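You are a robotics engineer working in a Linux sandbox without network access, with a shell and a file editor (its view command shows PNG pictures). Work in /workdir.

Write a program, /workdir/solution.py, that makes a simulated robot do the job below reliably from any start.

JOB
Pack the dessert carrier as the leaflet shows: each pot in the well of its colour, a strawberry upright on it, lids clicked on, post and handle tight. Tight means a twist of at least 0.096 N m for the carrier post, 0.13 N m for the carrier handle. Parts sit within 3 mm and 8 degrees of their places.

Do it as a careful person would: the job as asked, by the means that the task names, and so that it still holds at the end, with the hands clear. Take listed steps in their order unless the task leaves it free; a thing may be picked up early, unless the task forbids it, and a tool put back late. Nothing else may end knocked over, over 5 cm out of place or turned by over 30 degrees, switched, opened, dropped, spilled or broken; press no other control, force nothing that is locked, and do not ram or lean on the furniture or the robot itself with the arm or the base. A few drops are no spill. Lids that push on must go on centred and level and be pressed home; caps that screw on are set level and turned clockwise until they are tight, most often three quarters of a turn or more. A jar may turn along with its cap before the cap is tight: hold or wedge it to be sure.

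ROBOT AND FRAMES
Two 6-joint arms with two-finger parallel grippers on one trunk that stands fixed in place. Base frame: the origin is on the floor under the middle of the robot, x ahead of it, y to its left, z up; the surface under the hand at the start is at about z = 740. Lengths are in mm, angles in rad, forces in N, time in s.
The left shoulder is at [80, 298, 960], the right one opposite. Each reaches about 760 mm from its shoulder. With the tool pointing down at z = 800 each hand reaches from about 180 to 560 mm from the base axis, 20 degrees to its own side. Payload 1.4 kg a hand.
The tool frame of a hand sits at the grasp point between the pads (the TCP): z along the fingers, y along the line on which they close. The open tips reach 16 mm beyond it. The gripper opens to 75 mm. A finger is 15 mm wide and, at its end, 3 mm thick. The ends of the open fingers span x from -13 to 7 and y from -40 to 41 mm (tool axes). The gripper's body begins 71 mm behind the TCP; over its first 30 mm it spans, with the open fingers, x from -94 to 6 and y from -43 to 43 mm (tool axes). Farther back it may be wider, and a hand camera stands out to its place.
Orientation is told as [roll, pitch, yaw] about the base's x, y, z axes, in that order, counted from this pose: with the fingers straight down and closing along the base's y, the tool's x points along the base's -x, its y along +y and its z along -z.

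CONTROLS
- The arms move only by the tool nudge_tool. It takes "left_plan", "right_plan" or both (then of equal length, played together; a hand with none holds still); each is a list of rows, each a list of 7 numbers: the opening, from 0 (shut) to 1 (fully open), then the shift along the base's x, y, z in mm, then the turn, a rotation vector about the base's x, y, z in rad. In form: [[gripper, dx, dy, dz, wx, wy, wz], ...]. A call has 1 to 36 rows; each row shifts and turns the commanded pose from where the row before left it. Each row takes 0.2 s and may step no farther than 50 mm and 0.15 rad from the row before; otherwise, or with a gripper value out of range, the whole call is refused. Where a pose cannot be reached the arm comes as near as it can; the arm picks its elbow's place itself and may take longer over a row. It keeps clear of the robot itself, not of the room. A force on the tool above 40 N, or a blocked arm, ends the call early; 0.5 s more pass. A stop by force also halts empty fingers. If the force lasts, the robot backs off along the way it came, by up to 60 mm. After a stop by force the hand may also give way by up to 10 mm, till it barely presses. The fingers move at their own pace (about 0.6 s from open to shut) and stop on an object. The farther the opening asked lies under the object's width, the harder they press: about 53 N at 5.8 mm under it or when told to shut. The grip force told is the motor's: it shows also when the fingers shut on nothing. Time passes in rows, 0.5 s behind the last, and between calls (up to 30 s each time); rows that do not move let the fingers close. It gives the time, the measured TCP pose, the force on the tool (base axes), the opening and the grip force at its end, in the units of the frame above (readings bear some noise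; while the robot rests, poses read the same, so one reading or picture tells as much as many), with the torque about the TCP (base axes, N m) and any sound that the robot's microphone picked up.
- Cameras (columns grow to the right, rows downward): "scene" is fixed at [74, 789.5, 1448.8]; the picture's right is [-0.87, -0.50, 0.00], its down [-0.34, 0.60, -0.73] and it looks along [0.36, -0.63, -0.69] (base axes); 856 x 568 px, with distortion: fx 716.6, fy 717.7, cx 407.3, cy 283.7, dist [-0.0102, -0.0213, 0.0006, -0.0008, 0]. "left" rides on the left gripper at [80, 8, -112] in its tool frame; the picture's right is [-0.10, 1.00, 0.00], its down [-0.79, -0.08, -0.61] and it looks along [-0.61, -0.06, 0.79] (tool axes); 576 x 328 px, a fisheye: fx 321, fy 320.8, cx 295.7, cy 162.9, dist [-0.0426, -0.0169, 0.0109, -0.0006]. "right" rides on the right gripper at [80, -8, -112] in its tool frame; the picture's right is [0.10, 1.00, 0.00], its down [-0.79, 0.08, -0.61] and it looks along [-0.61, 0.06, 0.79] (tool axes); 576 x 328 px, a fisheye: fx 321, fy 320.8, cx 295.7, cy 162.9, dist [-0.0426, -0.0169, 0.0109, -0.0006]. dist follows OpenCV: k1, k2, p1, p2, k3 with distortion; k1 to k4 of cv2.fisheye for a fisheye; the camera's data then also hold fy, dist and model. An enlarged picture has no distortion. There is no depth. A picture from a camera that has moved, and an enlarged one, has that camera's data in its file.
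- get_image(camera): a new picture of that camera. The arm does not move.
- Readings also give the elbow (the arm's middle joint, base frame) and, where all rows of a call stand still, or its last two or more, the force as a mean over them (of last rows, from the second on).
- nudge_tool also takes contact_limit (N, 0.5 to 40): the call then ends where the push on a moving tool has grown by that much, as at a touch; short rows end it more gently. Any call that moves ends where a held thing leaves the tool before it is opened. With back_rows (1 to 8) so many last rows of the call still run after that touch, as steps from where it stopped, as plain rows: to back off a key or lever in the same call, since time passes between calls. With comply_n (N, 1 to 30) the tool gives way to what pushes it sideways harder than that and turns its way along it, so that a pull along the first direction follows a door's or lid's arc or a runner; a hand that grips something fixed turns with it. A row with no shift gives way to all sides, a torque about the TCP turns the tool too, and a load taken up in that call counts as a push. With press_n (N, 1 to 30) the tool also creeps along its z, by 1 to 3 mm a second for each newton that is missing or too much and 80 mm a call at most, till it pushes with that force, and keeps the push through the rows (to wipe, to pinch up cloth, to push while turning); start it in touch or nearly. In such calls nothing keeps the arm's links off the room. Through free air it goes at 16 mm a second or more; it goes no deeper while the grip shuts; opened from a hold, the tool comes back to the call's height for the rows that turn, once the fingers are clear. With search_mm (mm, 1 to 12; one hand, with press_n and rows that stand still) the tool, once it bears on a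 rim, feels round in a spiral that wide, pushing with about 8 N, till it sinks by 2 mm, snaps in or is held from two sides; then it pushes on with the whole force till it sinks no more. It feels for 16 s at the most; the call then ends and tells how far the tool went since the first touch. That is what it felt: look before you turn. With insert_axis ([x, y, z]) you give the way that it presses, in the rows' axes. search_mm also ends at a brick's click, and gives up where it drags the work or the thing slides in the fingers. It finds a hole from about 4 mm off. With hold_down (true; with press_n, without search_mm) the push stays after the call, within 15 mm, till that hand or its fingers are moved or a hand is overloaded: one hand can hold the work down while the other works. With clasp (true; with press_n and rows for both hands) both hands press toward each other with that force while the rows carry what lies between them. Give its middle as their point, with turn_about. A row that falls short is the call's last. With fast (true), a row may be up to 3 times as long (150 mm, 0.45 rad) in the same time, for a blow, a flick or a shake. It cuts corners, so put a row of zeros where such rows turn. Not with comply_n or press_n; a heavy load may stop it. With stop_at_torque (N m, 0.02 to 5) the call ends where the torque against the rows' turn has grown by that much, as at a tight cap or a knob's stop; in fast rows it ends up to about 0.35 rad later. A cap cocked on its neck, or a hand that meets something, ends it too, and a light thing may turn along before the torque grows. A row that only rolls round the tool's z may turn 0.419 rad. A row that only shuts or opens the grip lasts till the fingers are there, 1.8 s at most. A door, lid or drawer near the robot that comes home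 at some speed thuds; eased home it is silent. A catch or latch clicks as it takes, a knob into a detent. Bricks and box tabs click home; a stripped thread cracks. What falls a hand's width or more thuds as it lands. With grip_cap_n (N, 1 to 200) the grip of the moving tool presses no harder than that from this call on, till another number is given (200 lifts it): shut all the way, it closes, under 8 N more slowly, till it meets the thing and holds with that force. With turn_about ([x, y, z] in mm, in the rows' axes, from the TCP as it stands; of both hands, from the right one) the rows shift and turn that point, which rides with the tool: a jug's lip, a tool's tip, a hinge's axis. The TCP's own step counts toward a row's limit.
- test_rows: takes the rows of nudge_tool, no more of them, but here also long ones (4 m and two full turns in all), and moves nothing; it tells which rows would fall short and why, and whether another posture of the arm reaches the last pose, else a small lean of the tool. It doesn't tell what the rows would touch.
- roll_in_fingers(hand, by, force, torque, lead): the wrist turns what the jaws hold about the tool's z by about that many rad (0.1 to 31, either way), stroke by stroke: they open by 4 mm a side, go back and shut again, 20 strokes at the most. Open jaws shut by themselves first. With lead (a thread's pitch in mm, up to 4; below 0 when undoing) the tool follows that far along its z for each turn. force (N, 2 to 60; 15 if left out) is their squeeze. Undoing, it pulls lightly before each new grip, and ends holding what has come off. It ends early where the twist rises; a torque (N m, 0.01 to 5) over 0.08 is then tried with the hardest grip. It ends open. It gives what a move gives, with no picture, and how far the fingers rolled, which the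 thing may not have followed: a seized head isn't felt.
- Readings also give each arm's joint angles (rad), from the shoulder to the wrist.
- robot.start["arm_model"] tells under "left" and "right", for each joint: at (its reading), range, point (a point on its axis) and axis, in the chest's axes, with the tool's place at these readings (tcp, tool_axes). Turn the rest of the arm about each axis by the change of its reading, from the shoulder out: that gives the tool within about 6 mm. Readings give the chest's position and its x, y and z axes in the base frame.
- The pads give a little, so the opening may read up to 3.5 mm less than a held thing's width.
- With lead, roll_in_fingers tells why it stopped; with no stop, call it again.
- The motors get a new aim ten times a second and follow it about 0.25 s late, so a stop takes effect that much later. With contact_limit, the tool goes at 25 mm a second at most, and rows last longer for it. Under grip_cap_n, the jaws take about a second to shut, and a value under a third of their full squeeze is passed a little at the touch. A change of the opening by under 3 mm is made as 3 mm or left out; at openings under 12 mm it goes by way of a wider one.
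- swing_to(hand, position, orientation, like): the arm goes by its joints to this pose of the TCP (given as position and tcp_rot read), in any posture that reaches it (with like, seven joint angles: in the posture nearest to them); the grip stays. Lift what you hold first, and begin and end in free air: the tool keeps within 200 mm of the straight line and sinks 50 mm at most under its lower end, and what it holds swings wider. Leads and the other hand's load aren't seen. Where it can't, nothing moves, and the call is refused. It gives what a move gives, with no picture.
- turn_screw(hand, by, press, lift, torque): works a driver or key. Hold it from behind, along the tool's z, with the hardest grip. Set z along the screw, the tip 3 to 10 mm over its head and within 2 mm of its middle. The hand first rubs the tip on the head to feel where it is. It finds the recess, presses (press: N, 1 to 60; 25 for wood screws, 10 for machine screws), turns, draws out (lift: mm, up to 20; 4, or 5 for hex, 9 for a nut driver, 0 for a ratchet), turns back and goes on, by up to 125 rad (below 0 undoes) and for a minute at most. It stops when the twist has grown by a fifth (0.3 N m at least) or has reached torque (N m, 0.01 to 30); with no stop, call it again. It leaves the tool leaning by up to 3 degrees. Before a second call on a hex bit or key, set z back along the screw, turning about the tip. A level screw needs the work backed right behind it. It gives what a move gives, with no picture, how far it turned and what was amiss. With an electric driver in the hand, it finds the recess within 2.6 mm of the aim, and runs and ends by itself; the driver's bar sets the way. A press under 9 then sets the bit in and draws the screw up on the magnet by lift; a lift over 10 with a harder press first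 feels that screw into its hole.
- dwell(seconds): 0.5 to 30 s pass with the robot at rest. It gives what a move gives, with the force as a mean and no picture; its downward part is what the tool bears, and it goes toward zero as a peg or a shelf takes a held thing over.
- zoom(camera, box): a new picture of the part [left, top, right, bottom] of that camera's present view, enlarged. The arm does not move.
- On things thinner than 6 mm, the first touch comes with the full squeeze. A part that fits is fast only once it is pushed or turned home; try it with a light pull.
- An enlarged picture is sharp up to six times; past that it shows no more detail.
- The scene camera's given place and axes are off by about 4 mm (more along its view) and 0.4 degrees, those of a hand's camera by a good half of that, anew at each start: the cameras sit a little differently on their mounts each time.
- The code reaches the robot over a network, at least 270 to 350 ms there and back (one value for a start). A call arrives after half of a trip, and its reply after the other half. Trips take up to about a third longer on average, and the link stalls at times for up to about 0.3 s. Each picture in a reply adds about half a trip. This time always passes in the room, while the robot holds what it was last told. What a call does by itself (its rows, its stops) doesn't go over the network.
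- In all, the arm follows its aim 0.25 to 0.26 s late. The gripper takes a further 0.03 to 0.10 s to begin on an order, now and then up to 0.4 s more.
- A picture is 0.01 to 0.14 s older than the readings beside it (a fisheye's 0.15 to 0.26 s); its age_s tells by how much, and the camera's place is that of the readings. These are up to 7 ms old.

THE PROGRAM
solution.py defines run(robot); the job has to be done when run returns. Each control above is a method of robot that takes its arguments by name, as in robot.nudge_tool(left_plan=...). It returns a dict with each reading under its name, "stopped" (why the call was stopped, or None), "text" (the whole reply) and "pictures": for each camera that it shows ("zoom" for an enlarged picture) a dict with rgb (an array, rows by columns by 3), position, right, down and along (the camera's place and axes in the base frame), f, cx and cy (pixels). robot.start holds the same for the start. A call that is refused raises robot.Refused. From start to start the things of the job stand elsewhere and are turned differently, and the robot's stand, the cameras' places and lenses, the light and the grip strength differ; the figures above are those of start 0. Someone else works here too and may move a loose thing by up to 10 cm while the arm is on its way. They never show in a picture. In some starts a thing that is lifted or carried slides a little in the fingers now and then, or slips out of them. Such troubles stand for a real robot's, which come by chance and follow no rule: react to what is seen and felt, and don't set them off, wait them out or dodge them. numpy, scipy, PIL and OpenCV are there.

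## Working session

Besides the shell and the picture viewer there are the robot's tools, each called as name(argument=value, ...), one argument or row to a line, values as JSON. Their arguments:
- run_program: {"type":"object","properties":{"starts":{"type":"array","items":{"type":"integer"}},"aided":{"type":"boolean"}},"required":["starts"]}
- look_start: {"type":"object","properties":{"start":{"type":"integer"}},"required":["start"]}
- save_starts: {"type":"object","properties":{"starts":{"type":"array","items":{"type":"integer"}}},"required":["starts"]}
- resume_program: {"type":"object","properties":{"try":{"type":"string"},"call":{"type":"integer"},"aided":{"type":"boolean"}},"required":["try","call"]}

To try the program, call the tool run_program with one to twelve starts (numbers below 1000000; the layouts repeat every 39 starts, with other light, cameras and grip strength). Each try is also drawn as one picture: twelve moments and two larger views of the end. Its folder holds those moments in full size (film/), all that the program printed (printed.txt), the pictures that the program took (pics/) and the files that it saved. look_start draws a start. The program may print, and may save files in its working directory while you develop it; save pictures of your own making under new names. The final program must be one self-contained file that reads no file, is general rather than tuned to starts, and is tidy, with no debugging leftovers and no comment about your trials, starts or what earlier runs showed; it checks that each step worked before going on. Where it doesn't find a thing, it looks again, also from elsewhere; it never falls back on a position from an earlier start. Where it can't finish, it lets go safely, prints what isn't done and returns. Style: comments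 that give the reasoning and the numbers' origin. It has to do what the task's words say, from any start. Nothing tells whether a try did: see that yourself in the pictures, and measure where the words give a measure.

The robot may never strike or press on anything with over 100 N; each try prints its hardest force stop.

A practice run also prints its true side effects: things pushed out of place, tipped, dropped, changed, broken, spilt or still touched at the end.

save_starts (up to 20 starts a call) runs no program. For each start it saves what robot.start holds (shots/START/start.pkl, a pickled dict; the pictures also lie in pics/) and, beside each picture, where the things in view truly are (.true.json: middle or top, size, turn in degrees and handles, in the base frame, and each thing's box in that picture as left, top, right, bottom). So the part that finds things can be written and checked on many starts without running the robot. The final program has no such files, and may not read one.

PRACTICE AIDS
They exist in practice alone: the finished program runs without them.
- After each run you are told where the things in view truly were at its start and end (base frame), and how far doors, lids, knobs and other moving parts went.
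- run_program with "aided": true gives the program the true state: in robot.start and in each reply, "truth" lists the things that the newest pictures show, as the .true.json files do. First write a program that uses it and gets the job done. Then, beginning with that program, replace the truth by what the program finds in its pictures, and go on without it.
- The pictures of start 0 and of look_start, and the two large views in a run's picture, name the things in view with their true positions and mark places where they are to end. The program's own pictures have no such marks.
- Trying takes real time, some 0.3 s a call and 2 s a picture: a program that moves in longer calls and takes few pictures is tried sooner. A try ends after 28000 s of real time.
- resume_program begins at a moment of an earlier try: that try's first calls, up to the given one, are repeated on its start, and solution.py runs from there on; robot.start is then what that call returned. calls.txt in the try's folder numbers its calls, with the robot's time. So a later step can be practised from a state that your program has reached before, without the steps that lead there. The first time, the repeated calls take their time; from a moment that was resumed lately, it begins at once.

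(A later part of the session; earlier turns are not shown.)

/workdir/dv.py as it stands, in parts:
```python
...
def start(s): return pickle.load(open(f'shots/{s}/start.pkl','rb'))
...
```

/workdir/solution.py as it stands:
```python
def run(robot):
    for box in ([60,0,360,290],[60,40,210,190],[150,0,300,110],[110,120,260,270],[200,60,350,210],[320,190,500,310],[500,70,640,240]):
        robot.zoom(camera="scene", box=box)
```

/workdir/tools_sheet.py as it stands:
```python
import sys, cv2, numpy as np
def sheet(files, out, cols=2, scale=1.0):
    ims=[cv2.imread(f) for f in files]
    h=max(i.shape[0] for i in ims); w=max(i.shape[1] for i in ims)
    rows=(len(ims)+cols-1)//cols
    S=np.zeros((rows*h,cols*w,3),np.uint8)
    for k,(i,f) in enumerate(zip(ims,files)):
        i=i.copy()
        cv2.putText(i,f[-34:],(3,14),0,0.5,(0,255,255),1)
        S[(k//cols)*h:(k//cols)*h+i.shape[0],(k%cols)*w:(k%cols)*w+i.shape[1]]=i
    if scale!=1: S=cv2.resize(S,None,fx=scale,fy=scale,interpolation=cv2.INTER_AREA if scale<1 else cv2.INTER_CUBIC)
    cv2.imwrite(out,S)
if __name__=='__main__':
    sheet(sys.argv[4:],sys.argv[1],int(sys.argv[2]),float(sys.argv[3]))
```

View /workdir/v/top0.png

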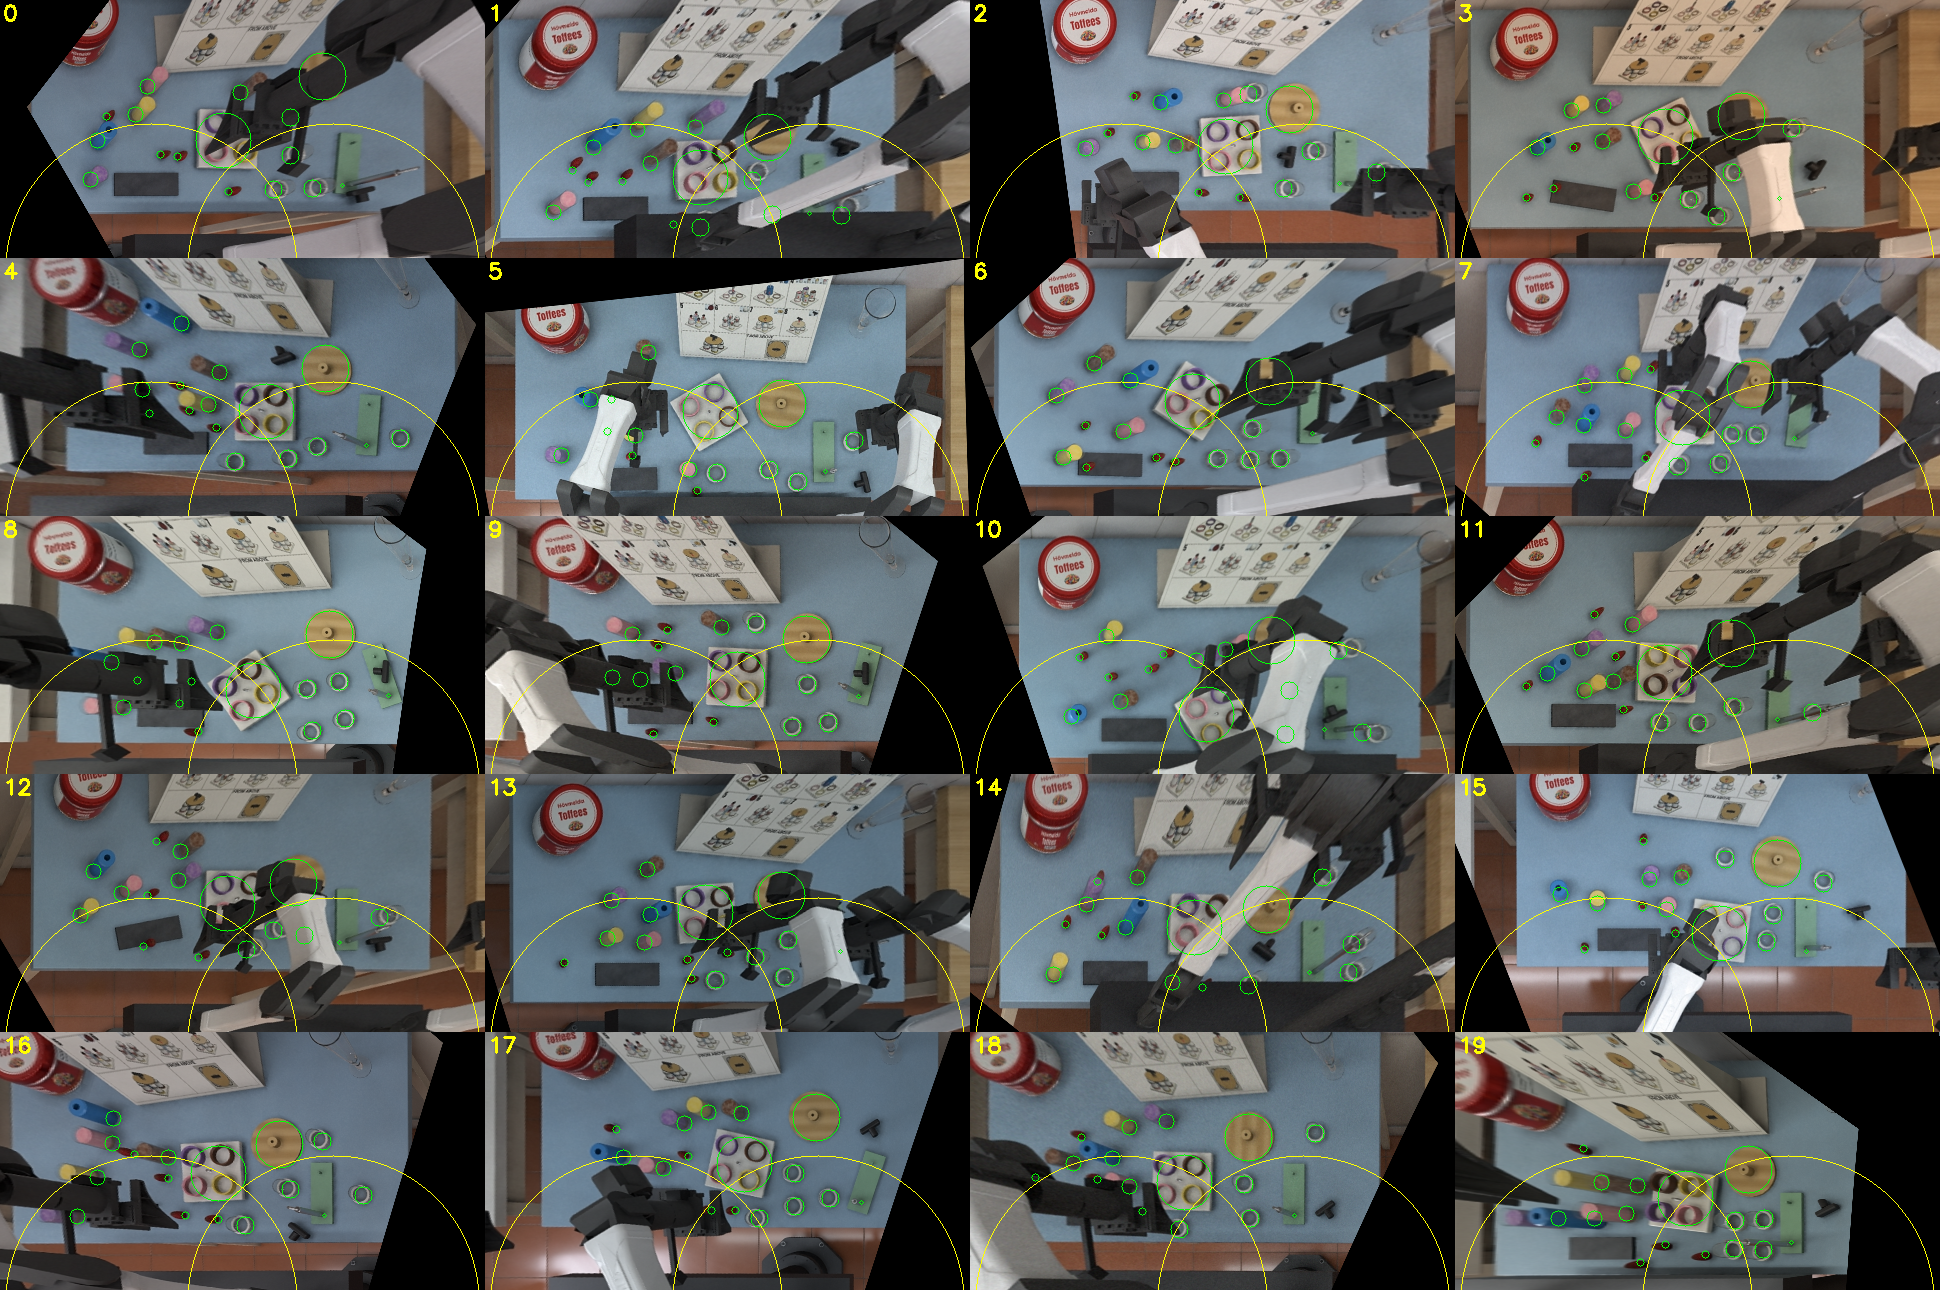

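View /workdir/v/top1.png

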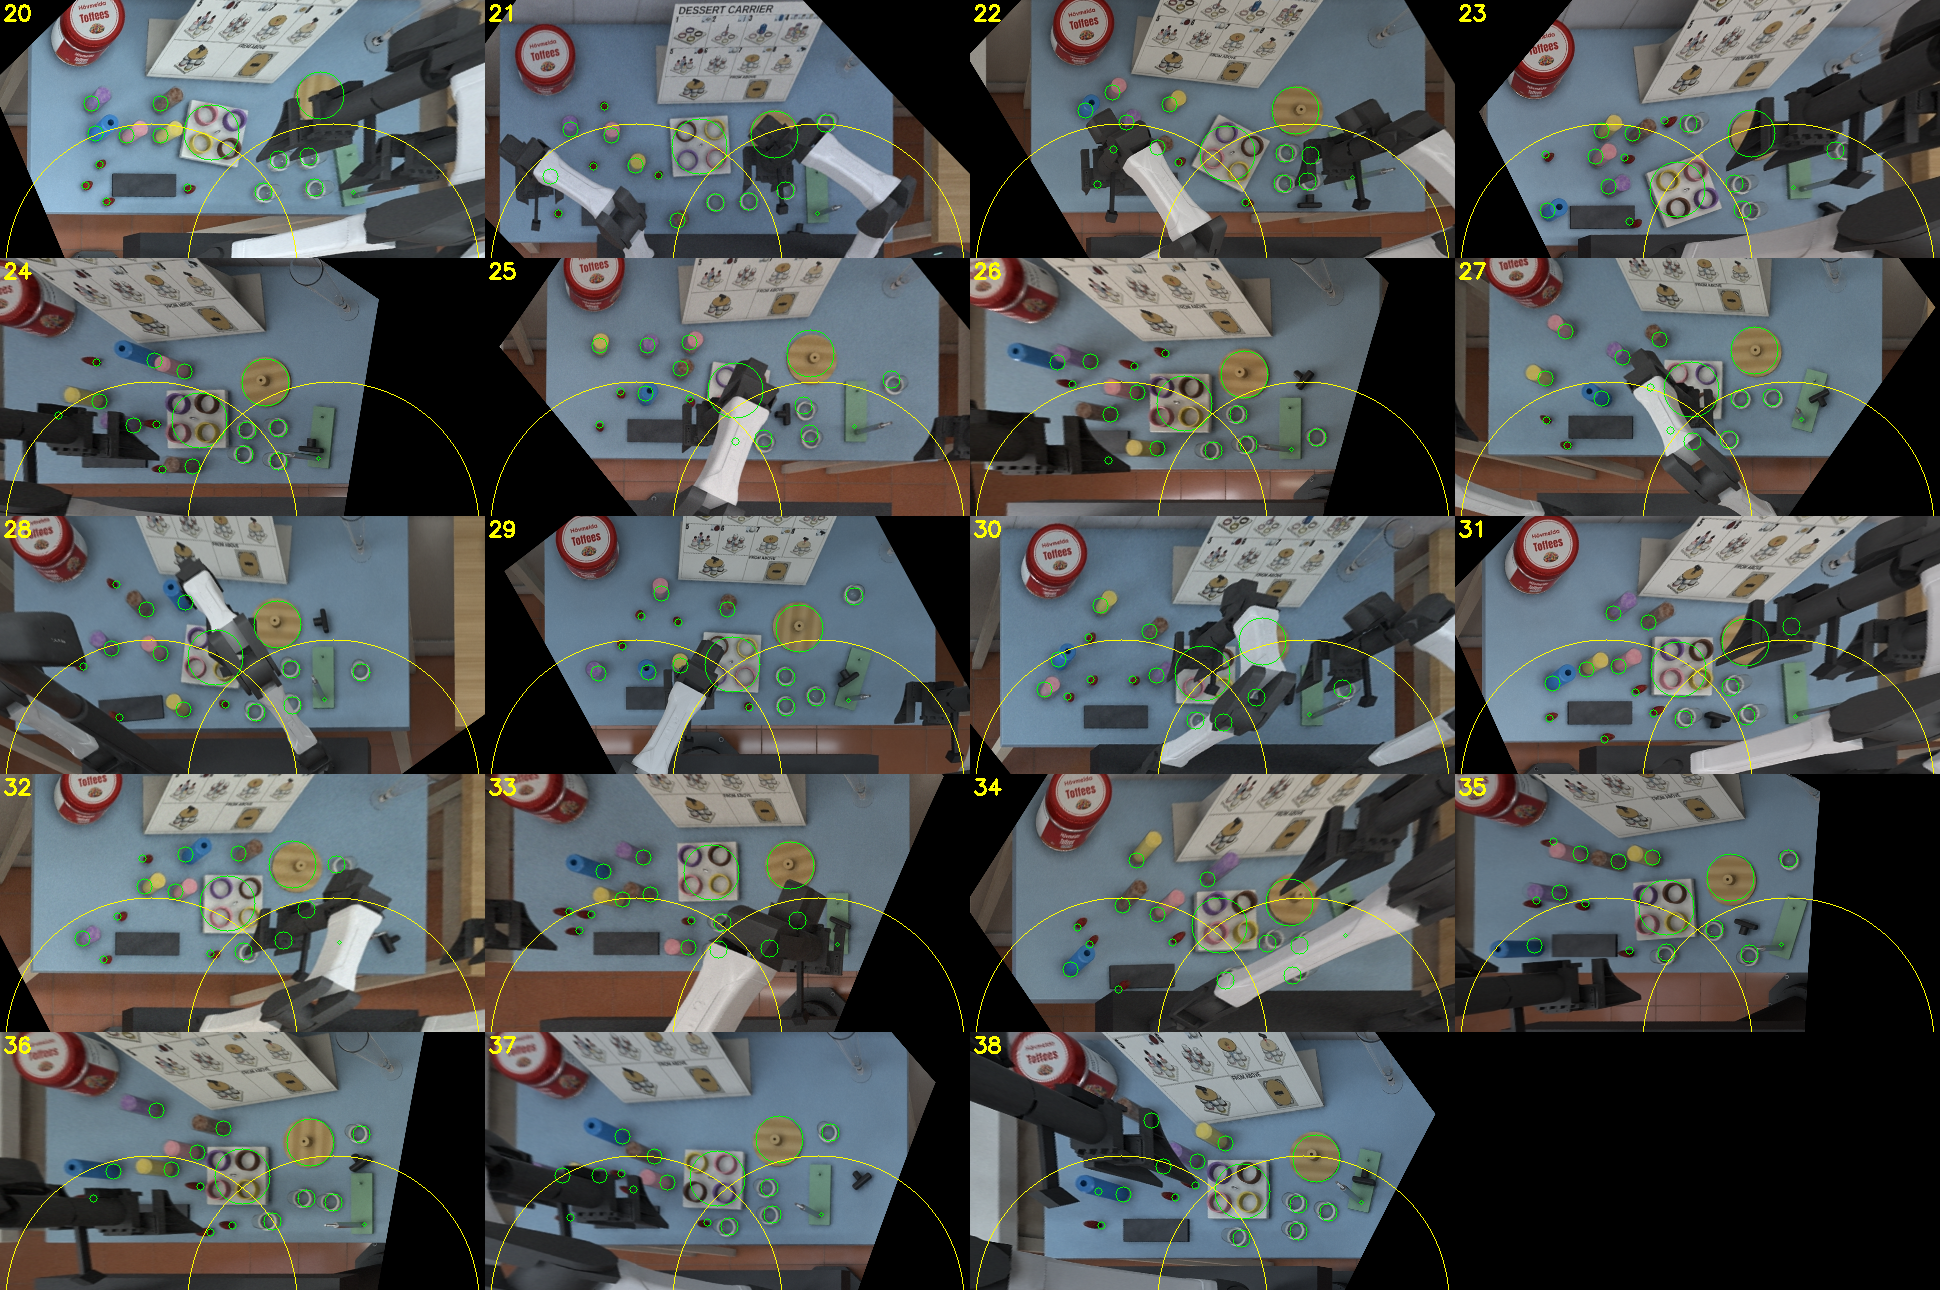

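```bash
cd /workdir; cat > kin.py <<'E'
import numpy as np
from scipy.spatial.transform import Rotation as Rot
R0=np.diag([-1.,1.,-1.])
def rpy_R(r): return Rot.from_euler('xyz',r).as_matrix()@R0
def R_rpy(R): return Rot.from_matrix(R@R0).as_euler('xyz')
def rotv(w): return Rot.from_rotvec(w).as_matrix()
def logR(R): return Rot.from_matrix(R).as_rotvec()
def pose_R(yaw,tilt=0.):
    return rotv([0,0,yaw])@rotv([0,-tilt,0])@R0
E
cat > ex1.py <<'E'
import pickle,time,os
class Log:
    def __init__(s,robot): s.r=robot; s.L=[('start',{},robot.start)]; s.last=dict(robot.start)
    def __call__(s,name,**k):
        t=time.time(); r=getattr(s.r,name)(**k); s.L.append((name,k,r)); s.last.update(r); s.dt=time.time()-t; return r
    def save(s): pickle.dump(s.L,open('log.pkl','wb'))
def run(robot):
    c=Log(robot); print(os.getcwd(), [a for a in dir(robot) if not a.startswith('_')])
    def pose(h): return np.array(c.last[h+'_position']),rpy_R(c.last[h+'_tcp_rot'])
    cmd={h:pose(h) for h in('left','right')}
    def go(h,p,R,g=1.):
        p0,Rr=cmd[h]; d=np.array(p,float)-p0; w=logR(R@Rr.T)
        n=int(max(1,np.linalg.norm(d)/30+1,np.linalg.norm(w)/0.12+1))
        r=c('nudge_tool',**{h+'_plan':[[g,*(d/n),*(w/n)]]*n}); cmd[h]=(np.array(p,float),R)
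        q,Q=pose(h); print(h,np.round(p),'err',np.round(q-p,1),np.round(np.degrees(logR(Q@R.T)),2),'F',r[h+'_force'],r['stopped'],list(r['pictures']),'t',r['t'],round(c.dt,2))
        return r
    r=go('left',[250,480,960],pose_R(0)); print(r['text'])
    h='right'
    for p,yaw,tilt in [([420,-120,920],0.5,0),([420,-120,860],0.5,0),([400,-60,880],0,0),([400,-60,880],1.0,0),([430,-120,880],1.6,0),([460,-40,900],0.6,0.3),([470,-40,860],0.6,0.5),([380,-140,950],0.6,0.0),([380,-140,950],0.6,0.3),([420,0,900],-0.6,0),([420,-120,920],0.5,0)]:
        go(h,p,pose_R(yaw,tilt)); r=c('get_image',camera=h); print('   img',round(c.dt,2),r.get('t'))
    print(r['text'])
    p,R=cmd[h]
    for d in ([1,0,0],[1,0,0],[1,0,0],[2,0,0],[-1,0,0],[-1,0,0],[-1,0,0],[-2,0,0],[0,2,0],[0,2,0],[0,-2,0],[0,-2,0],[0,0,2],[0,0,2],[0,0,2],[0,0,-2],[0,0,-2],[0,0,-2],[0,0,0],[0,0,0]):
        p=p+d; go(h,p,R); c('get_image',camera=h)
    r=c('zoom',camera=h,box=[200,60,400,200]); print({k:v for k,v in r['pictures']['zoom'].items() if k!='rgb'},r['pictures']['zoom']['rgb'].shape,c.dt)
    r=c('test_rows',right_plan=[[1,250,0,-100,0,0,0]]); print(r['text'],r.keys())
    c('get_image',camera='scene')
    c.save()
E
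cat kin.py ex1.py > solution.py
```

```text
(no output)
```

run_program(
  starts=[2],
)

```text
start 2: the program ran to its end; ended at 64 s after 66 calls; force stops 0; side effects: none; picture: runs/005_start2/film.png
truly, at the start (base frame, mm): carrier base middle [466.0, -43.0, 754.0], turned -87.0 degrees; strawberry fluff pot middle [619.0, -35.0, 770.0], turned 166.0 degrees; small strawberry middle [630.0, 261.0, 755.0], turned 112.0 degrees; lemon fluff pot middle [481.0, 231.0, 770.0], turned -100.0 degrees; small strawberry middle [315.0, 45.0, 755.0], turned -132.0 degrees; chocolate fluff pot middle [471.0, 122.0, 770.0], turned 20.0 degrees; small strawberry middle [511.0, 346.0, 755.0], turned -56.0 degrees; blueberry fluff pot middle [460.0, 420.0, 770.0], turned -91.0 degrees; small strawberry middle [297.0, -89.0, 755.0], turned -156.0 degrees; cool pack middle [611.0, 172.0, 774.0], turned -132.0 degrees; keeper disc middle [588.0, -255.0, 749.0], turned -91.0 degrees; dome lid middle [328.0, -236.0, 759.0], turned 174.0 degrees; dome lid middle [382.0, -541.0, 759.0], turned -159.0 degrees; dome lid middle [639.0, -119.0, 759.0], turned 0.0 degrees; dome lid middle [450.0, -322.0, 759.0], turned -73.0 degrees; carrier post middle [344.0, -420.0, 808.0], turned -90.0 degrees
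truly, at the end (base frame, mm): carrier base middle [466.0, -43.0, 754.0], turned -87.0 degrees; strawberry fluff pot middle [619.0, -35.0, 770.0], turned 166.0 degrees; small strawberry middle [630.0, 261.0, 755.0], turned 112.0 degrees; lemon fluff pot middle [481.0, 231.0, 770.0], turned -100.0 degrees; small strawberry middle [315.0, 45.0, 755.0], turned -132.0 degrees; chocolate fluff pot middle [471.0, 122.0, 770.0], turned 20.0 degrees; small strawberry middle [511.0, 346.0, 755.0], turned -56.0 degrees; blueberry fluff pot middle [460.0, 420.0, 770.0], turned -91.0 degrees; small strawberry middle [297.0, -89.0, 755.0], turned -156.0 degrees; cool pack middle [611.0, 172.0, 774.0], turned -132.0 degrees; keeper disc middle [588.0, -255.0, 749.0], turned -91.0 degrees; dome lid middle [328.0, -236.0, 759.0], turned 174.0 degrees; dome lid middle [382.0, -541.0, 759.0], turned -159.0 degrees; dome lid middle [639.0, -119.0, 759.0], turned 0.0 degrees; dome lid middle [450.0, -322.0, 759.0], turned -73.0 degrees; carrier post middle [344.0, -420.0, 808.0], turned -90.0 degrees
20.] err [-4.8  0.  -7. ] [-1.07  1.11  0.06] F [0.3, 0.0, -0.4] None [] t 33.1 1.1
right [ 423. -120.  920.] err [-5.8 -0.1 -6.8] [-1.12  1.22  0.06] F [-0.4, -0.6, -1.0] None [] t 34.7 1.22
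right [ 425. -120.  920.] err [-3.5 -0.3 -3.8] [-0.68  0.41  0.06] F [-1.4, -0.2, -1.3] None [] t 36.3 1.52
right [ 424. -120.  920.] err [-2.3 -0.2 -3.6] [-0.68  0.41  0.06] F [-0.7, -0.1, -0.5] None [] t 37.9 1.52
right [ 423. -120.  920.] err [-1.3  0.  -3.5] [-0.63  0.31  0.06] F [1.4, 0.2, -0.3] None [] t 39.5 1.23
right [ 422. -120.  920.] err [-0.3  0.2 -3.5] [-0.63  0.31  0.06] F [1.3, 0.9, -0.1] None [] t 41.1 0.92
right [ 420. -120.  920.] err [-0.4 -0.2 -4.9] [-0.82  0.66  0.12] F [2.4, 0.4, 0.9] None [] t 42.7 1.29
right [ 420. -118.  920.] err [-2.1 -2.  -6.3] [-1.04  1.06  0.23] F [0.1, -0.1, -0.1] None [] t 44.3 1.39
right [ 420. -116.  920.] err [-2.3 -3.8 -6.2] [-1.04  1.06  0.23] F [0.3, -0.2, 0.0] None [] t 45.9 1.12
right [ 420. -118.  920.] err [-1.9 -2.2 -6.1] [-0.98  0.96  0.12] F [0.7, 0.8, 0.2] None [] t 47.5 1.42
right [ 420. -120.  920.] err [-1.6 -1.1 -6.1] [-0.98  0.96  0.12] F [2.6, 0.2, 0.5] None [] t 49.1 1.09
right [ 420. -120.  922.] err [-1.9 -1.1 -8. ] [-1.04  1.06  0.12] F [0.7, 0.8, -0.5] None [] t 50.7 1.14
right [ 420. -120.  924.] err [-2.1 -1.2 -9.8] [-1.04  1.06  0.12] F [0.4, 0.2, -0.6] None [] t 52.3 1.08
right [ 420. -120.  926.] err [ -2.3  -0.8 -11.5] [-1.04  1.06  0.12] F [-0.4, -0.3, -0.3] None [] t 54.0 1.25
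right [ 420. -120.  924.] err [-2.2 -0.7 -9.4] [-1.04  1.06  0.12] F [0.9, 0.0, 0.2] None [] t 55.5 1.14
right [ 420. -120.  922.] err [-1.5 -1.1 -7.4] [-0.93  0.86  0.06] F [1.3, 1.1, -0.5] None [] t 57.1 1.15
right [ 420. -120.  920.] err [-1.9 -0.9 -5.6] [-0.96  0.91  0.18] F [2.6, 0.3, 0.9] None [] t 58.8 1.5
right [ 420. -120.  920.] err [-2.  -0.9 -5.6] [-0.96  0.91  0.18] F [2.1, 0.9, 0.8] None [] t 60.3 0.45
right [ 420. -120.  920.] err [-2.  -1.  -5.5] [-0.96  0.91  0.18] F [2.1, 2.1, 0.1] None [] t 62.0 0.58
{'position': array([ 354.8, -163.9, 1028.3]), 'right': array([-0.5632,  0.8263, -0.0049]), 'down': array([0.6628, 0.4553, 0.5946]), 'along': array([ 0.4935,  0.3316, -0.804 ]), 'f': 852.7, 'cx': 274.5, 'cy': 384.9, 'age_s': 0.158} (576, 576, 3) 1.079718828201294
right hand would fall short: row 1 (row 1: joint 4 at its end (1 is at the shoulder); short by 203.0 mm and 0.0 rad; no clear posture reaches the last pose from here) dict_keys(['stopped', 'text', 'right hand would fall short', 'pictures'])
```

```bash
cd /workdir; d=$(ls -d runs/*|tail -1); ls $d; cat $d/printed.txt
```

```text
calls.txt
film
film.png
log.pkl
pics
printed.txt
solution.py
/workdir/runs/005_start2 ['Refused', 'start']
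left [250 480 960] err [-0.4  0.1 -3.1] [0.28 0.69 1.2 ] F [-0.3, 0.4, -0.3] None [] t 1.1 0.9
t: 1.1
left_position: [249.6, 480.1, 956.9]
left_tcp_rot: [0.005, 0.012, 0.021]
left_force: [-0.3, 0.4, -0.3]
left_torque: [-0.02, -0.01, 0.02]
left_width: 75.0
left_gripper_force: 0.0
left_joint angles: [-0.653, 0.099, 0.0, 1.815, 1.234, 1.581, -0.632]
left_elbow: [97.0, 328.1, 1222.9]
right_position: [303.8, -133.8, 1001.0]
right_tcp_rot: [0.009, 0.003, 0.01]
right_force: [-0.5, -0.1, 0.1]
right_torque: [0.04, 0.02, 0.0]
right_width: 75.0
right_gripper_force: 0.0
right_joint angles: [0.52, 0.234, 0.0, 1.48, 1.426, 1.562, 0.51]
right_elbow: [130.9, -259.9, 1217.0]
left joints allow a turn about the tool's z of: [1.396, -2.967]
chest position: [-0.0, 0.0, 959.7]
chest axes: [[1.0, 0.0, 0.0], [0.0, 1.0, 0.0], [0.0, 0.0, 1.0]]
right [ 420 -120  920] err [-6.3  1.8  1.3] [ 0.19  0.49 -1.55] F [-2.2, -0.3, -1.1] None [] t 3.0 1.88
   img 1.88 None
right [ 420 -120  860] err [-3.4  2.5  8.5] [ 0.3   0.29 -0.06] F [0.1, -0.1, 1.5] None [] t 5.0 1.64
   img 1.51 None
right [400 -60 880] err [ 1.2 -1.1  3.8] [ 0.93 -0.79  1.9 ] F [-1.8, -1.2, -0.1] None [] t 7.4 2.35
   img 1.57 None
right [400 -60 880] err [2.  0.7 4.1] [ 0.86 -0.57 -2.01] F [-0.4, -0.3, 0.2] None [] t 10.6 2.49
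   img 2.2 None
right [ 430 -120  880] err [-4.1  2.2 -7.5] [-0.83  1.59 -1.62] F [1.9, 0.9, 0.6] None [] t 13.2 2.09
   img 1.98 None
right [460 -40 900] err [-6.5 -5.2  5.3] [-0.23  0.89  1.82] F [-2.1, -0.9, -0.5] None [] t 16.4 2.55
   img 1.86 None
right [470 -40 860] err [-10.   -2.7 -12.6] [-1.95  3.11  0.19] F [2.5, 1.5, -0.8] None [] t 18.3 1.38
   img 1.42 None
right [ 380 -140  950] err [  1.1   4.7 -11.8] [ 0.39  0.54 -0.4 ] F [-1.2, 1.0, 0.0] None [] t 20.9 1.94
   img 1.53 None
right [ 380 -140  950] err [-6.6 -3.5 -2.8] [-1.7   2.1  -0.23] F [0.5, 0.7, 1.4] None [] t 22.9 1.6
   img 2.02 None
right [420   0 900] err [ 3.1 -1.6  6.1] [ 0.4  -1.57  1.79] F [-1.5, -1.9, -0.2] None [] t 26.5 2.86
   img 1.85 None
right [ 420 -120  920] err [-4.6  0.7 -6.5] [-1.21  1.44 -1.77] F [1.4, 1.1, -0.2] None [] t 29.9 2.45
   img 1.66 None
taken
right [ 421. -120.  920.] err [-3.8  0.  -7. ] [-1.07  1.11  0.06] F [0.8, 1.5, 0.2] None [] t 31.5 1.29
right [ 422. -120.  920.] err [-4.8  0.  -7. ] [-1.07  1.11  0.06] F [0.3, 0.0, -0.4] None [] t 33.1 1.1
right [ 423. -120.  920.] err [-5.8 -0.1 -6.8] [-1.12  1.22  0.06] F [-0.4, -0.6, -1.0] None [] t 34.7 1.22
right [ 425. -120.  920.] err [-3.5 -0.3 -3.8] [-0.68  0.41  0.06] F [-1.4, -0.2, -1.3] None [] t 36.3 1.52
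right [ 424. -120.  920.] err [-2.3 -0.2 -3.6] [-0.68  0.41  0.06] F [-0.7, -0.1, -0.5] None [] t 37.9 1.52
right [ 423. -120.  920.] err [-1.3  0.  -3.5] [-0.63  0.31  0.06] F [1.4, 0.2, -0.3] None [] t 39.5 1.23
right [ 422. -120.  920.] err [-0.3  0.2 -3.5] [-0.63  0.31  0.06] F [1.3, 0.9, -0.1] None [] t 41.1 0.92
right [ 420. -120.  920.] err [-0.4 -0.2 -4.9] [-0.82  0.66  0.12] F [2.4, 0.4, 0.9] None [] t 42.7 1.29
right [ 420. -118.  920.] err [-2.1 -2.  -6.3] [-1.04  1.06  0.23] F [0.1, -0.1, -0.1] None [] t 44.3 1.39
right [ 420. -116.  920.] err [-2.3 -3.8 -6.2] [-1.04  1.06  0.23] F [0.3, -0.2, 0.0] None [] t 45.9 1.12
right [ 420. -118.  920.] err [-1.9 -2.2 -6.1] [-0.98  0.96  0.12] F [0.7, 0.8, 0.2] None [] t 47.5 1.42
right [ 420. -120.  920.] err [-1.6 -1.1 -6.1] [-0.98  0.96  0.12] F [2.6, 0.2, 0.5] None [] t 49.1 1.09
right [ 420. -120.  922.] err [-1.9 -1.1 -8. ] [-1.04  1.06  0.12] F [0.7, 0.8, -0.5] None [] t 50.7 1.14
right [ 420. -120.  924.] err [-2.1 -1.2 -9.8] [-1.04  1.06  0.12] F [0.4, 0.2, -0.6] None [] t 52.3 1.08
right [ 420. -120.  926.] err [ -2.3  -0.8 -11.5] [-1.04  1.06  0.12] F [-0.4, -0.3, -0.3] None [] t 54.0 1.25
right [ 420. -120.  924.] err [-2.2 -0.7 -9.4] [-1.04  1.06  0.12] F [0.9, 0.0, 0.2] None [] t 55.5 1.14
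right [ 420. -120.  922.] err [-1.5 -1.1 -7.4] [-0.93  0.86  0.06] F [1.3, 1.1, -0.5] None [] t 57.1 1.15
right [ 420. -120.  920.] err [-1.9 -0.9 -5.6] [-0.96  0.91  0.18] F [2.6, 0.3, 0.9] None [] t 58.8 1.5
right [ 420. -120.  920.] err [-2.  -0.9 -5.6] [-0.96  0.91  0.18] F [2.1, 0.9, 0.8] None [] t 60.3 0.45
right [ 420. -120.  920.] err [-2.  -1.  -5.5] [-0.96  0.91  0.18] F [2.1, 2.1, 0.1] None [] t 62.0 0.58
{'position': array([ 354.8, -163.9, 1028.3]), 'right': array([-0.5632,  0.8263, -0.0049]), 'down': array([0.6628, 0.4553, 0.5946]), 'along': array([ 0.4935,  0.3316, -0.804 ]), 'f': 852.7, 'cx': 274.5, 'cy': 384.9, 'age_s': 0.158} (576, 576, 3) 1.079718828201294
right hand would fall short: row 1 (row 1: joint 4 at its end (1 is at the shoulder); short by 203.0 mm and 0.0 rad; no clear posture reaches the last pose from here) dict_keys(['stopped', 'text', 'right hand would fall short', 'pictures'])
```

```bash
cd /workdir; cat >> kin.py <<'E'
class Kin:
    J=[0,1,3,4,5,6]
    def __init__(s,start,h):
        m=start['arm_model'][h]; J=s.J
        s.at=np.array(m['at'])[J]; s.lim=np.array(m['range'])[J]
        s.pt=np.array(m['point'])[J]+[0,0,960.]; s.ax=np.array(m['axis'])[J]; s.ax/=np.linalg.norm(s.ax,axis=1)[:,None]
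        s.p=np.array(m['tcp'])+[0,0,960.]; s.R=Rot.from_matrix(np.array(m['tool_axes']).T).as_matrix()
    def fk(s,q,jac=False):
        R=np.eye(3); t=np.zeros(3); A=[];P=[]
        for i in range(6):
            A.append(R@s.ax[i]); P.append(R@s.pt[i]+t)
            Q=rotv(s.ax[i]*(q[i]-s.at[i])); t=t+R@(s.pt[i]-Q@s.pt[i]); R=R@Q
        p=R@s.p+t
        if jac:
            A=np.array(A);P=np.array(P)
            return p,R@s.R,np.vstack([np.cross(A,p-P).T,A.T])
        return p,R@s.R
    def ik(s,p,R,q):
        q=np.array(q,float)
        for _ in range(50):
            a,B,J=s.fk(q,True); e=np.r_[p-a,logR(R@B.T)]; d=np.linalg.solve(J,e); q+=d*min(1,0.3/max(1e-9,abs(d).max()))
            if abs(d).max()<1e-7: break
        return q
E
cat > an1.py <<'E'
import pickle,sys
from kin import *
np.set_printoptions(linewidth=200,suppress=True,precision=1)
L=pickle.load(open('runs/005_start2/log.pkl','rb')); st=L[0][2]; h='right'
K=Kin(st,h); p=np.array(st[h+'_position']); R=rpy_R(st[h+'_tcp_rot'])
for n,k,r in L[1:]:
    if n=='nudge_tool' and h+'_plan' in k:
        for row in k[h+'_plan']: p=p+row[1:4]; R=rotv(row[4:])@R
        q=np.array(r[h+'_joint angles'])[K.J]; qc=K.ik(p,R,q); a,B=K.fk(q)
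        qp=K.ik(np.array(r[h+'_position']),rpy_R(r[h+'_tcp_rot']),q)
        print('cmd',qc*1000,'q',(q*1000).astype(int),'q-cmd',(q-qc)*1000,'fkerr',a-r[h+'_position'],'qp-q',(qp-q)*1000)
E
python3 an1.py
```

```text
cmd [ 467.3  720.8 1082.6 1338.2 1570.9  -32.8] q [ 473  703 1107 1337 1564   -2] q-cmd [  5.7 -17.8  24.4  -1.2  -6.9  30.8] fkerr [-0.2  0.2  0.3] qp-q [-0.9  1.  -0.3 -0.1 -0.1  1. ]
cmd [ 467.3  749.5 1273.2 1118.9 1570.9  -32.8] q [ 473  735 1264 1145 1564  -26] q-cmd [  5.7 -14.5  -9.2  26.1  -6.9   6.8] fkerr [-0.3 -0.2  0. ] qp-q [ 0.1  1.2 -1.9  0.5 -0.1 -0. ]
cmd [ 558.7  763.2 1169.1 1209.3 1570.8  558.6] q [ 555  744 1185 1192 1564  522] q-cmd [ -3.7 -19.2  15.9 -17.3  -6.8 -36.6] fkerr [ 0.3 -0.1 -0.1] qp-q [ 0.5 -0.3  0.3  0.6 -0.   0.3]
cmd [ 650.9  783.9 1133.1 1224.6 1570.9 -349.2] q [ 644  775 1129 1222 1566 -319] q-cmd [-6.9 -8.9 -4.1 -2.6 -4.9 30.2] fkerr [-0.  -0.2  0.1] qp-q [ 0.3 -1.1  2.2 -2.6 -0.8 -1.8]
cmd [  545.9   668.1  1330.3  1143.2  1570.8 -1054.2] q [  553   702  1307  1164  1569 -1018] q-cmd [  7.1  33.9 -23.3  20.8  -1.8  35.2] fkerr [ 0.1  0.1 -0. ] qp-q [-0.3 -1.   1.4 -0.6 -0.9 -0.3]
cmd [ 576.1  731.  1135.5  975.1 1563.8  -22.9] q [ 572  710 1147 1000 1550  -56] q-cmd [ -4.1 -21.   11.5  24.9 -13.8 -33.1] fkerr [0.6 0.1 0.4] qp-q [ 0.1 -2.2  5.1 -2.5 -1.4  0.3]
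cmd [ 562.   610.1 1542.1  489.6 1552.6  -33.4] q [ 569  641 1527  538 1553  -30] q-cmd [  7.   30.9 -15.1  48.4   0.4   3.4] fkerr [-0.1  0.4 -0.3] qp-q [-0.5 -0.9  0.2  0.7  0.7 -0.5]
cmd [ 478.7  511.2 1299.7 1330.7 1570.9 -121.5] q [ 482  531 1318 1299 1560 -112] q-cmd [  3.3  19.8  18.3 -31.7 -10.9   9.5] fkerr [-0.2 -0.4 -0.2] qp-q [ 0.7  0.4 -1.4 -0.2  0.4  1.5]
cmd [ 461.   221.8 1688.3  934.2 1529.9 -133. ] q [ 464  237 1676  979 1541 -129] q-cmd [  3.   15.2 -12.3  44.8  11.1   4. ] fkerr [-0.1 -0.5  0.1] qp-q [ 1.5 -0.4  0.9 -2.3  1.   1.5]
cmd [ 606.9  927.6  796.3 1417.7 1570.8 1206.8] q [ 606  904  812 1398 1581 1175] q-cmd [ -0.9 -23.6  15.7 -19.7  10.2 -31.8] fkerr [-0.4  0.2  0.1] qp-q [-1.1  3.2 -5.4  3.2 -0.8 -1.6]
cmd [ 467.3  720.8 1082.6 1338.2 1570.9  -32.8] q [ 473  742 1079 1353 1578    3] q-cmd [ 5.7 21.2 -3.6 14.8  7.1 35.8] fkerr [ 0.2  0.  -0.1] qp-q [-0.1 -1.3  1.7 -0.7 -0.3  0.8]
cmd [ 466.3  725.3 1074.9 1341.4 1570.9  -33.8] q [ 473  742 1080 1347 1578  -28] q-cmd [ 6.7 16.7  5.1  5.6  7.1  5.8] fkerr [ 0.1  0.1 -0.1] qp-q [ 0.2 -2.5  3.4 -2.5  0.6  0.1]
cmd [ 465.3  729.9 1067.1 1344.6 1570.9  -34.8] q [ 473  742 1080 1347 1578  -28] q-cmd [ 7.7 12.1 12.9  2.4  7.1  6.8] fkerr [ 0.1  0.1 -0.1] qp-q [ 0.2 -2.5  3.4 -2.5  0.6  0.1]
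cmd [ 464.3  734.5 1059.3 1347.8 1570.9  -35.8] q [ 473  742 1079 1347 1578  -28] q-cmd [ 8.7  7.5 19.7 -0.8  7.1  7.8] fkerr [ 0.3  0.3 -0.1] qp-q [-0.  -0.3  0.2  1.4  0.6 -0.1]
cmd [ 462.3  743.9 1043.4 1354.4 1570.9  -37.8] q [ 468  742 1063 1349 1578  -31] q-cmd [ 5.7 -1.9 19.6 -5.4  7.1  6.8] fkerr [-0.   0.1  0.2] qp-q [ 0.1 -0.8  2.1 -2.   0.2 -2. ]
cmd [ 463.3  739.2 1051.4 1351.1 1570.9  -36.8] q [ 468  742 1063 1349 1578  -31] q-cmd [ 4.7  2.8 11.6 -2.1  7.1  5.8] fkerr [-0.2 -0.   0. ] qp-q [ 0.1  0.4 -0.7 -0.4  0.2 -2. ]
cmd [ 464.3  734.5 1059.3 1347.8 1570.9  -35.8] q [ 469  742 1063 1347 1578  -31] q-cmd [ 4.7  7.5  3.7 -0.8  7.1  4.8] fkerr [-0.   0.4 -0.2] qp-q [-0.6 -1.6  2.  -1.   0.2 -1.7]
cmd [ 465.3  729.9 1067.1 1344.6 1570.9  -34.8] q [ 469  740 1065 1347 1578  -31] q-cmd [ 3.7 10.1 -2.1  2.4  7.1  3.8] fkerr [-0.3 -0.   0.2] qp-q [-0.2  0.8 -0.8 -0.7  0.2 -1.3]
cmd [ 467.3  720.8 1082.6 1338.2 1570.9  -32.8] q [ 469  740 1073 1346 1578  -31] q-cmd [ 1.7 19.2 -9.6  7.8  7.1  1.8] fkerr [ 0.3 -0.4 -0.1] qp-q [ 1.3 -1.1  1.4 -0.9  0.4 -0.8]
cmd [ 471.3  725.4 1074.8 1341.4 1570.9  -28.8] q [ 473  740 1080 1346 1578  -31] q-cmd [ 1.7 14.6  5.2  4.6  7.1 -2.2] fkerr [-0.3  0.1 -0.1] qp-q [-0.2  1.4 -2.8  1.8  0.6 -0.3]
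cmd [ 475.3  730.1 1066.9 1344.7 1570.9  -24.8] q [ 473  740 1079 1347 1578  -31] q-cmd [-2.3  9.9 12.1  2.3  7.1 -6.2] fkerr [-0.1 -0.1  0. ] qp-q [ 0.4  1.  -1.4  0.8  0.6  0.3]
cmd [ 471.3  725.4 1074.8 1341.4 1570.9  -28.8] q [ 471  740 1079 1346 1578  -31] q-cmd [-0.3 14.6  4.2  4.6  7.1 -2.2] fkerr [ 0.1 -0.3 -0.1] qp-q [ 0.9 -0.6  0.4 -0.4  0.5  0.8]
cmd [ 467.3  720.8 1082.6 1338.2 1570.9  -32.8] q [ 469  738 1080 1346 1578  -31] q-cmd [ 1.7 17.2 -2.6  7.8  7.1  1.8] fkerr [ 0.  -0.2  0.4] qp-q [ 0.8  0.7  0.6 -1.   0.6 -1.3]
cmd [ 467.3  720.9 1074.5 1346.2 1570.9  -32.8] q [ 469  738 1080 1347 1578  -31] q-cmd [ 1.7 17.1  5.5  0.8  7.1  1.8] fkerr [ 0.1 -0.3  0.4] qp-q [ 1.2  1.8 -1.2  0.8  0.7 -0.9]
cmd [ 467.3  721.1 1066.2 1354.3 1570.9  -32.8] q [ 469  738 1080 1347 1578  -31] q-cmd [ 1.7 16.9 13.8 -7.3  7.1  1.8] fkerr [ 0.3 -0.2  0.2] qp-q [ 1.2  0.6 -0.   0.8  0.7 -0.9]
cmd [ 467.3  721.4 1057.8 1362.4 1570.9  -32.8] q [ 471  738 1079 1349 1578  -31] q-cmd [  3.7  16.6  21.2 -13.4   7.1   1.8] fkerr [-0.   0.   0.2] qp-q [ 0.2  0.6 -0.2 -0.   0.6  0.1]
cmd [ 467.3  721.1 1066.2 1354.3 1570.9  -32.8] q [ 471  738 1079 1347 1578  -31] q-cmd [ 3.7 16.9 12.8 -7.3  7.1  1.8] fkerr [ 0.3  0.1 -0. ] qp-q [ 0.3  1.3 -1.8  2.9  0.6  0.2]
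cmd [ 467.3  720.9 1074.5 1346.2 1570.9  -32.8] q [ 469  737 1080 1346 1578  -31] q-cmd [ 1.7 16.1  5.5 -0.2  7.1  1.8] fkerr [-0.  -0.2  0.1] qp-q [ 0.6 -0.3  0.9 -1.2  0.5 -0.5]
cmd [ 467.3  720.8 1082.6 1338.2 1570.9  -32.8] q [ 469  737 1082 1346 1578  -31] q-cmd [ 1.7 16.2 -0.6  7.8  7.1  1.8] fkerr [-0.1 -0.6 -0.1] qp-q [ 1.6 -0.4  0.1 -1.3  0.6 -1.5]
cmd [ 467.3  720.8 1082.6 1338.2 1570.9  -32.8] q [ 469  737 1082 1346 1578  -31] q-cmd [ 1.7 16.2 -0.6  7.8  7.1  1.8] fkerr [ 0.  -0.6 -0.1] qp-q [ 1.7 -0.9  0.9 -1.6  0.6 -1.4]
cmd [ 467.3  720.8 1082.6 1338.2 1570.9  -32.8] q [ 469  737 1082 1346 1578  -31] q-cmd [ 1.7 16.2 -0.6  7.8  7.1  1.8] fkerr [ 0.  -0.5 -0.2] qp-q [ 1.5 -1.1  0.9 -1.4  0.6 -1.6]
```

```bash
cd /workdir; ls runs/005_start2/pics/*.png | head -14|tr '\n' ' '; python3 tools_sheet.py v/a.png 3 1 $(ls runs/005_start2/pics/*right.png | sed -n 2,13p)
```

```text
runs/005_start2/pics/000_left.png runs/005_start2/pics/000_right.png runs/005_start2/pics/000_scene.png runs/005_start2/pics/003_right.png runs/005_start2/pics/005_right.png runs/005_start2/pics/008_right.png runs/005_start2/pics/011_right.png runs/005_start2/pics/013_right.png runs/005_start2/pics/016_right.png runs/005_start2/pics/018_right.png runs/005_start2/pics/020_right.png runs/005_start2/pics/023_right.png runs/005_start2/pics/025_right.png runs/005_start2/pics/028_right.png 
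```

View /workdir/v/a.png

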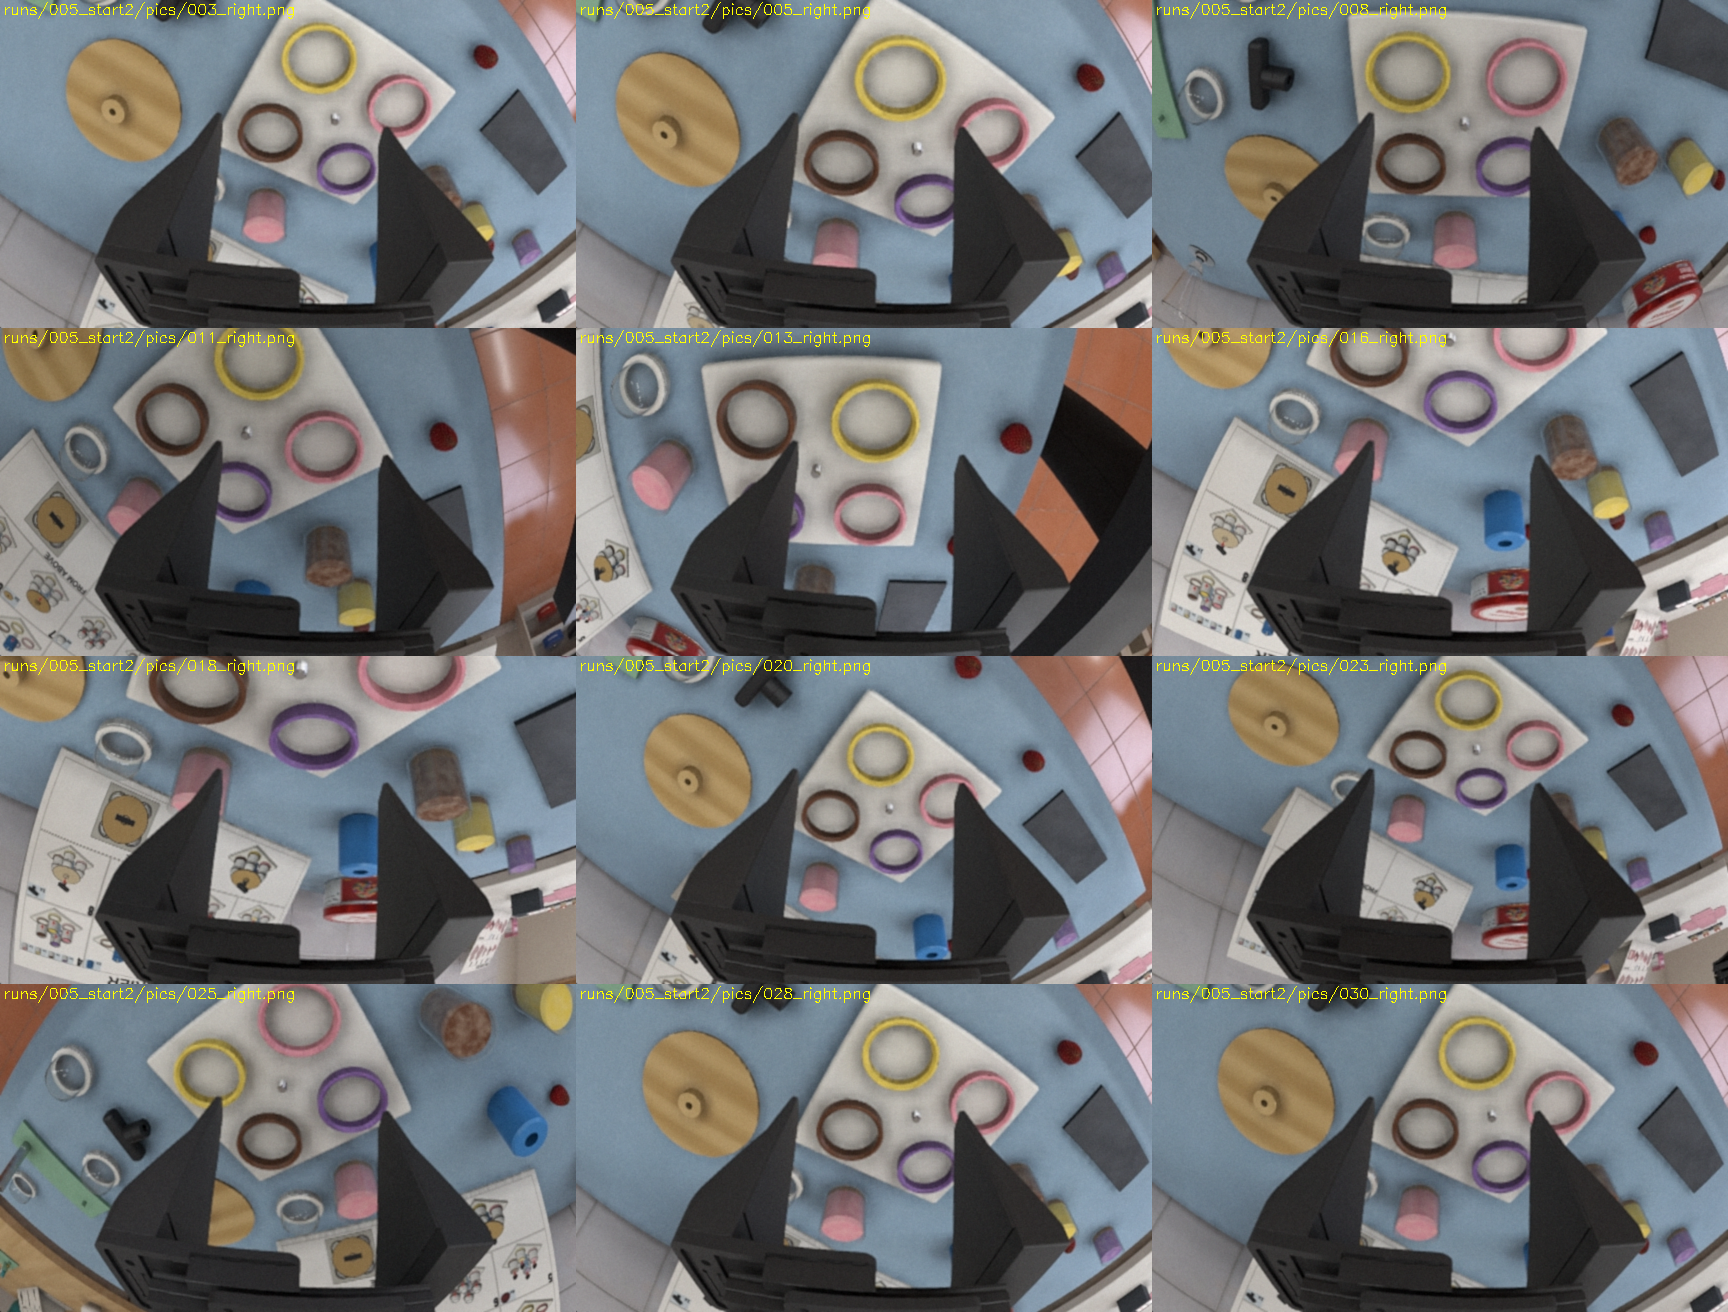

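```bash
cd /workdir; cat > ex2.py <<'E'
import pickle,time,os
def run(robot):
    st=robot.start; L=[('start',{},st)]; sc=st['pictures']['scene']
    left=sc['position'][1]>0
    def go(h,p,R):
        p0,Rr=np.array(st[h+'_position']),rpy_R(st[h+'_tcp_rot']); d=np.array(p,float)-p0; w=logR(R@Rr.T)
        n=int(max(1,np.linalg.norm(d)/45+1,np.linalg.norm(w)/0.14+1))
        robot.nudge_tool(**{h+'_plan':[[1,*(d/n),*(w/n)]]*n})
    if left: go('left',[150,620,1000],pose_R(1.3)); T=dict(base=[488,64,760],pot=[571,352,770],pot2=[357,500,770],pack=[485,478,774],berry=[439,270,755],berry2=[432,215,755],lid=[324,-103,760],disc=[699,-265,750],ring=[440,114,760])
    else: go('right',[420,-20,1100],pose_R(0.5)); T=dict(handle=[400,-480,760],post=[358,-481,790],post2=[358,-481,840],peg=[480,-440,755],disc=[560,-286,750],lid=[300,-360,760],lid2=[385,-320,760],base=[375,-35,760])
    for k,X in T.items():
        X=np.array(X)-sc['position']; u=sc['cx']+sc['f']*(X@sc['right'])/(X@sc['along']); v=sc['cy']+sc['f']*(X@sc['down'])/(X@sc['along'])
        r=robot.zoom(camera='scene',box=[int(u-71),int(v-47),int(u+71),int(v+47)]); L.append((k,{},r))
    pickle.dump(L,open('log.pkl','wb'))
E
cat kin.py ex2.py > solution.py
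```

```text
(no output)
```

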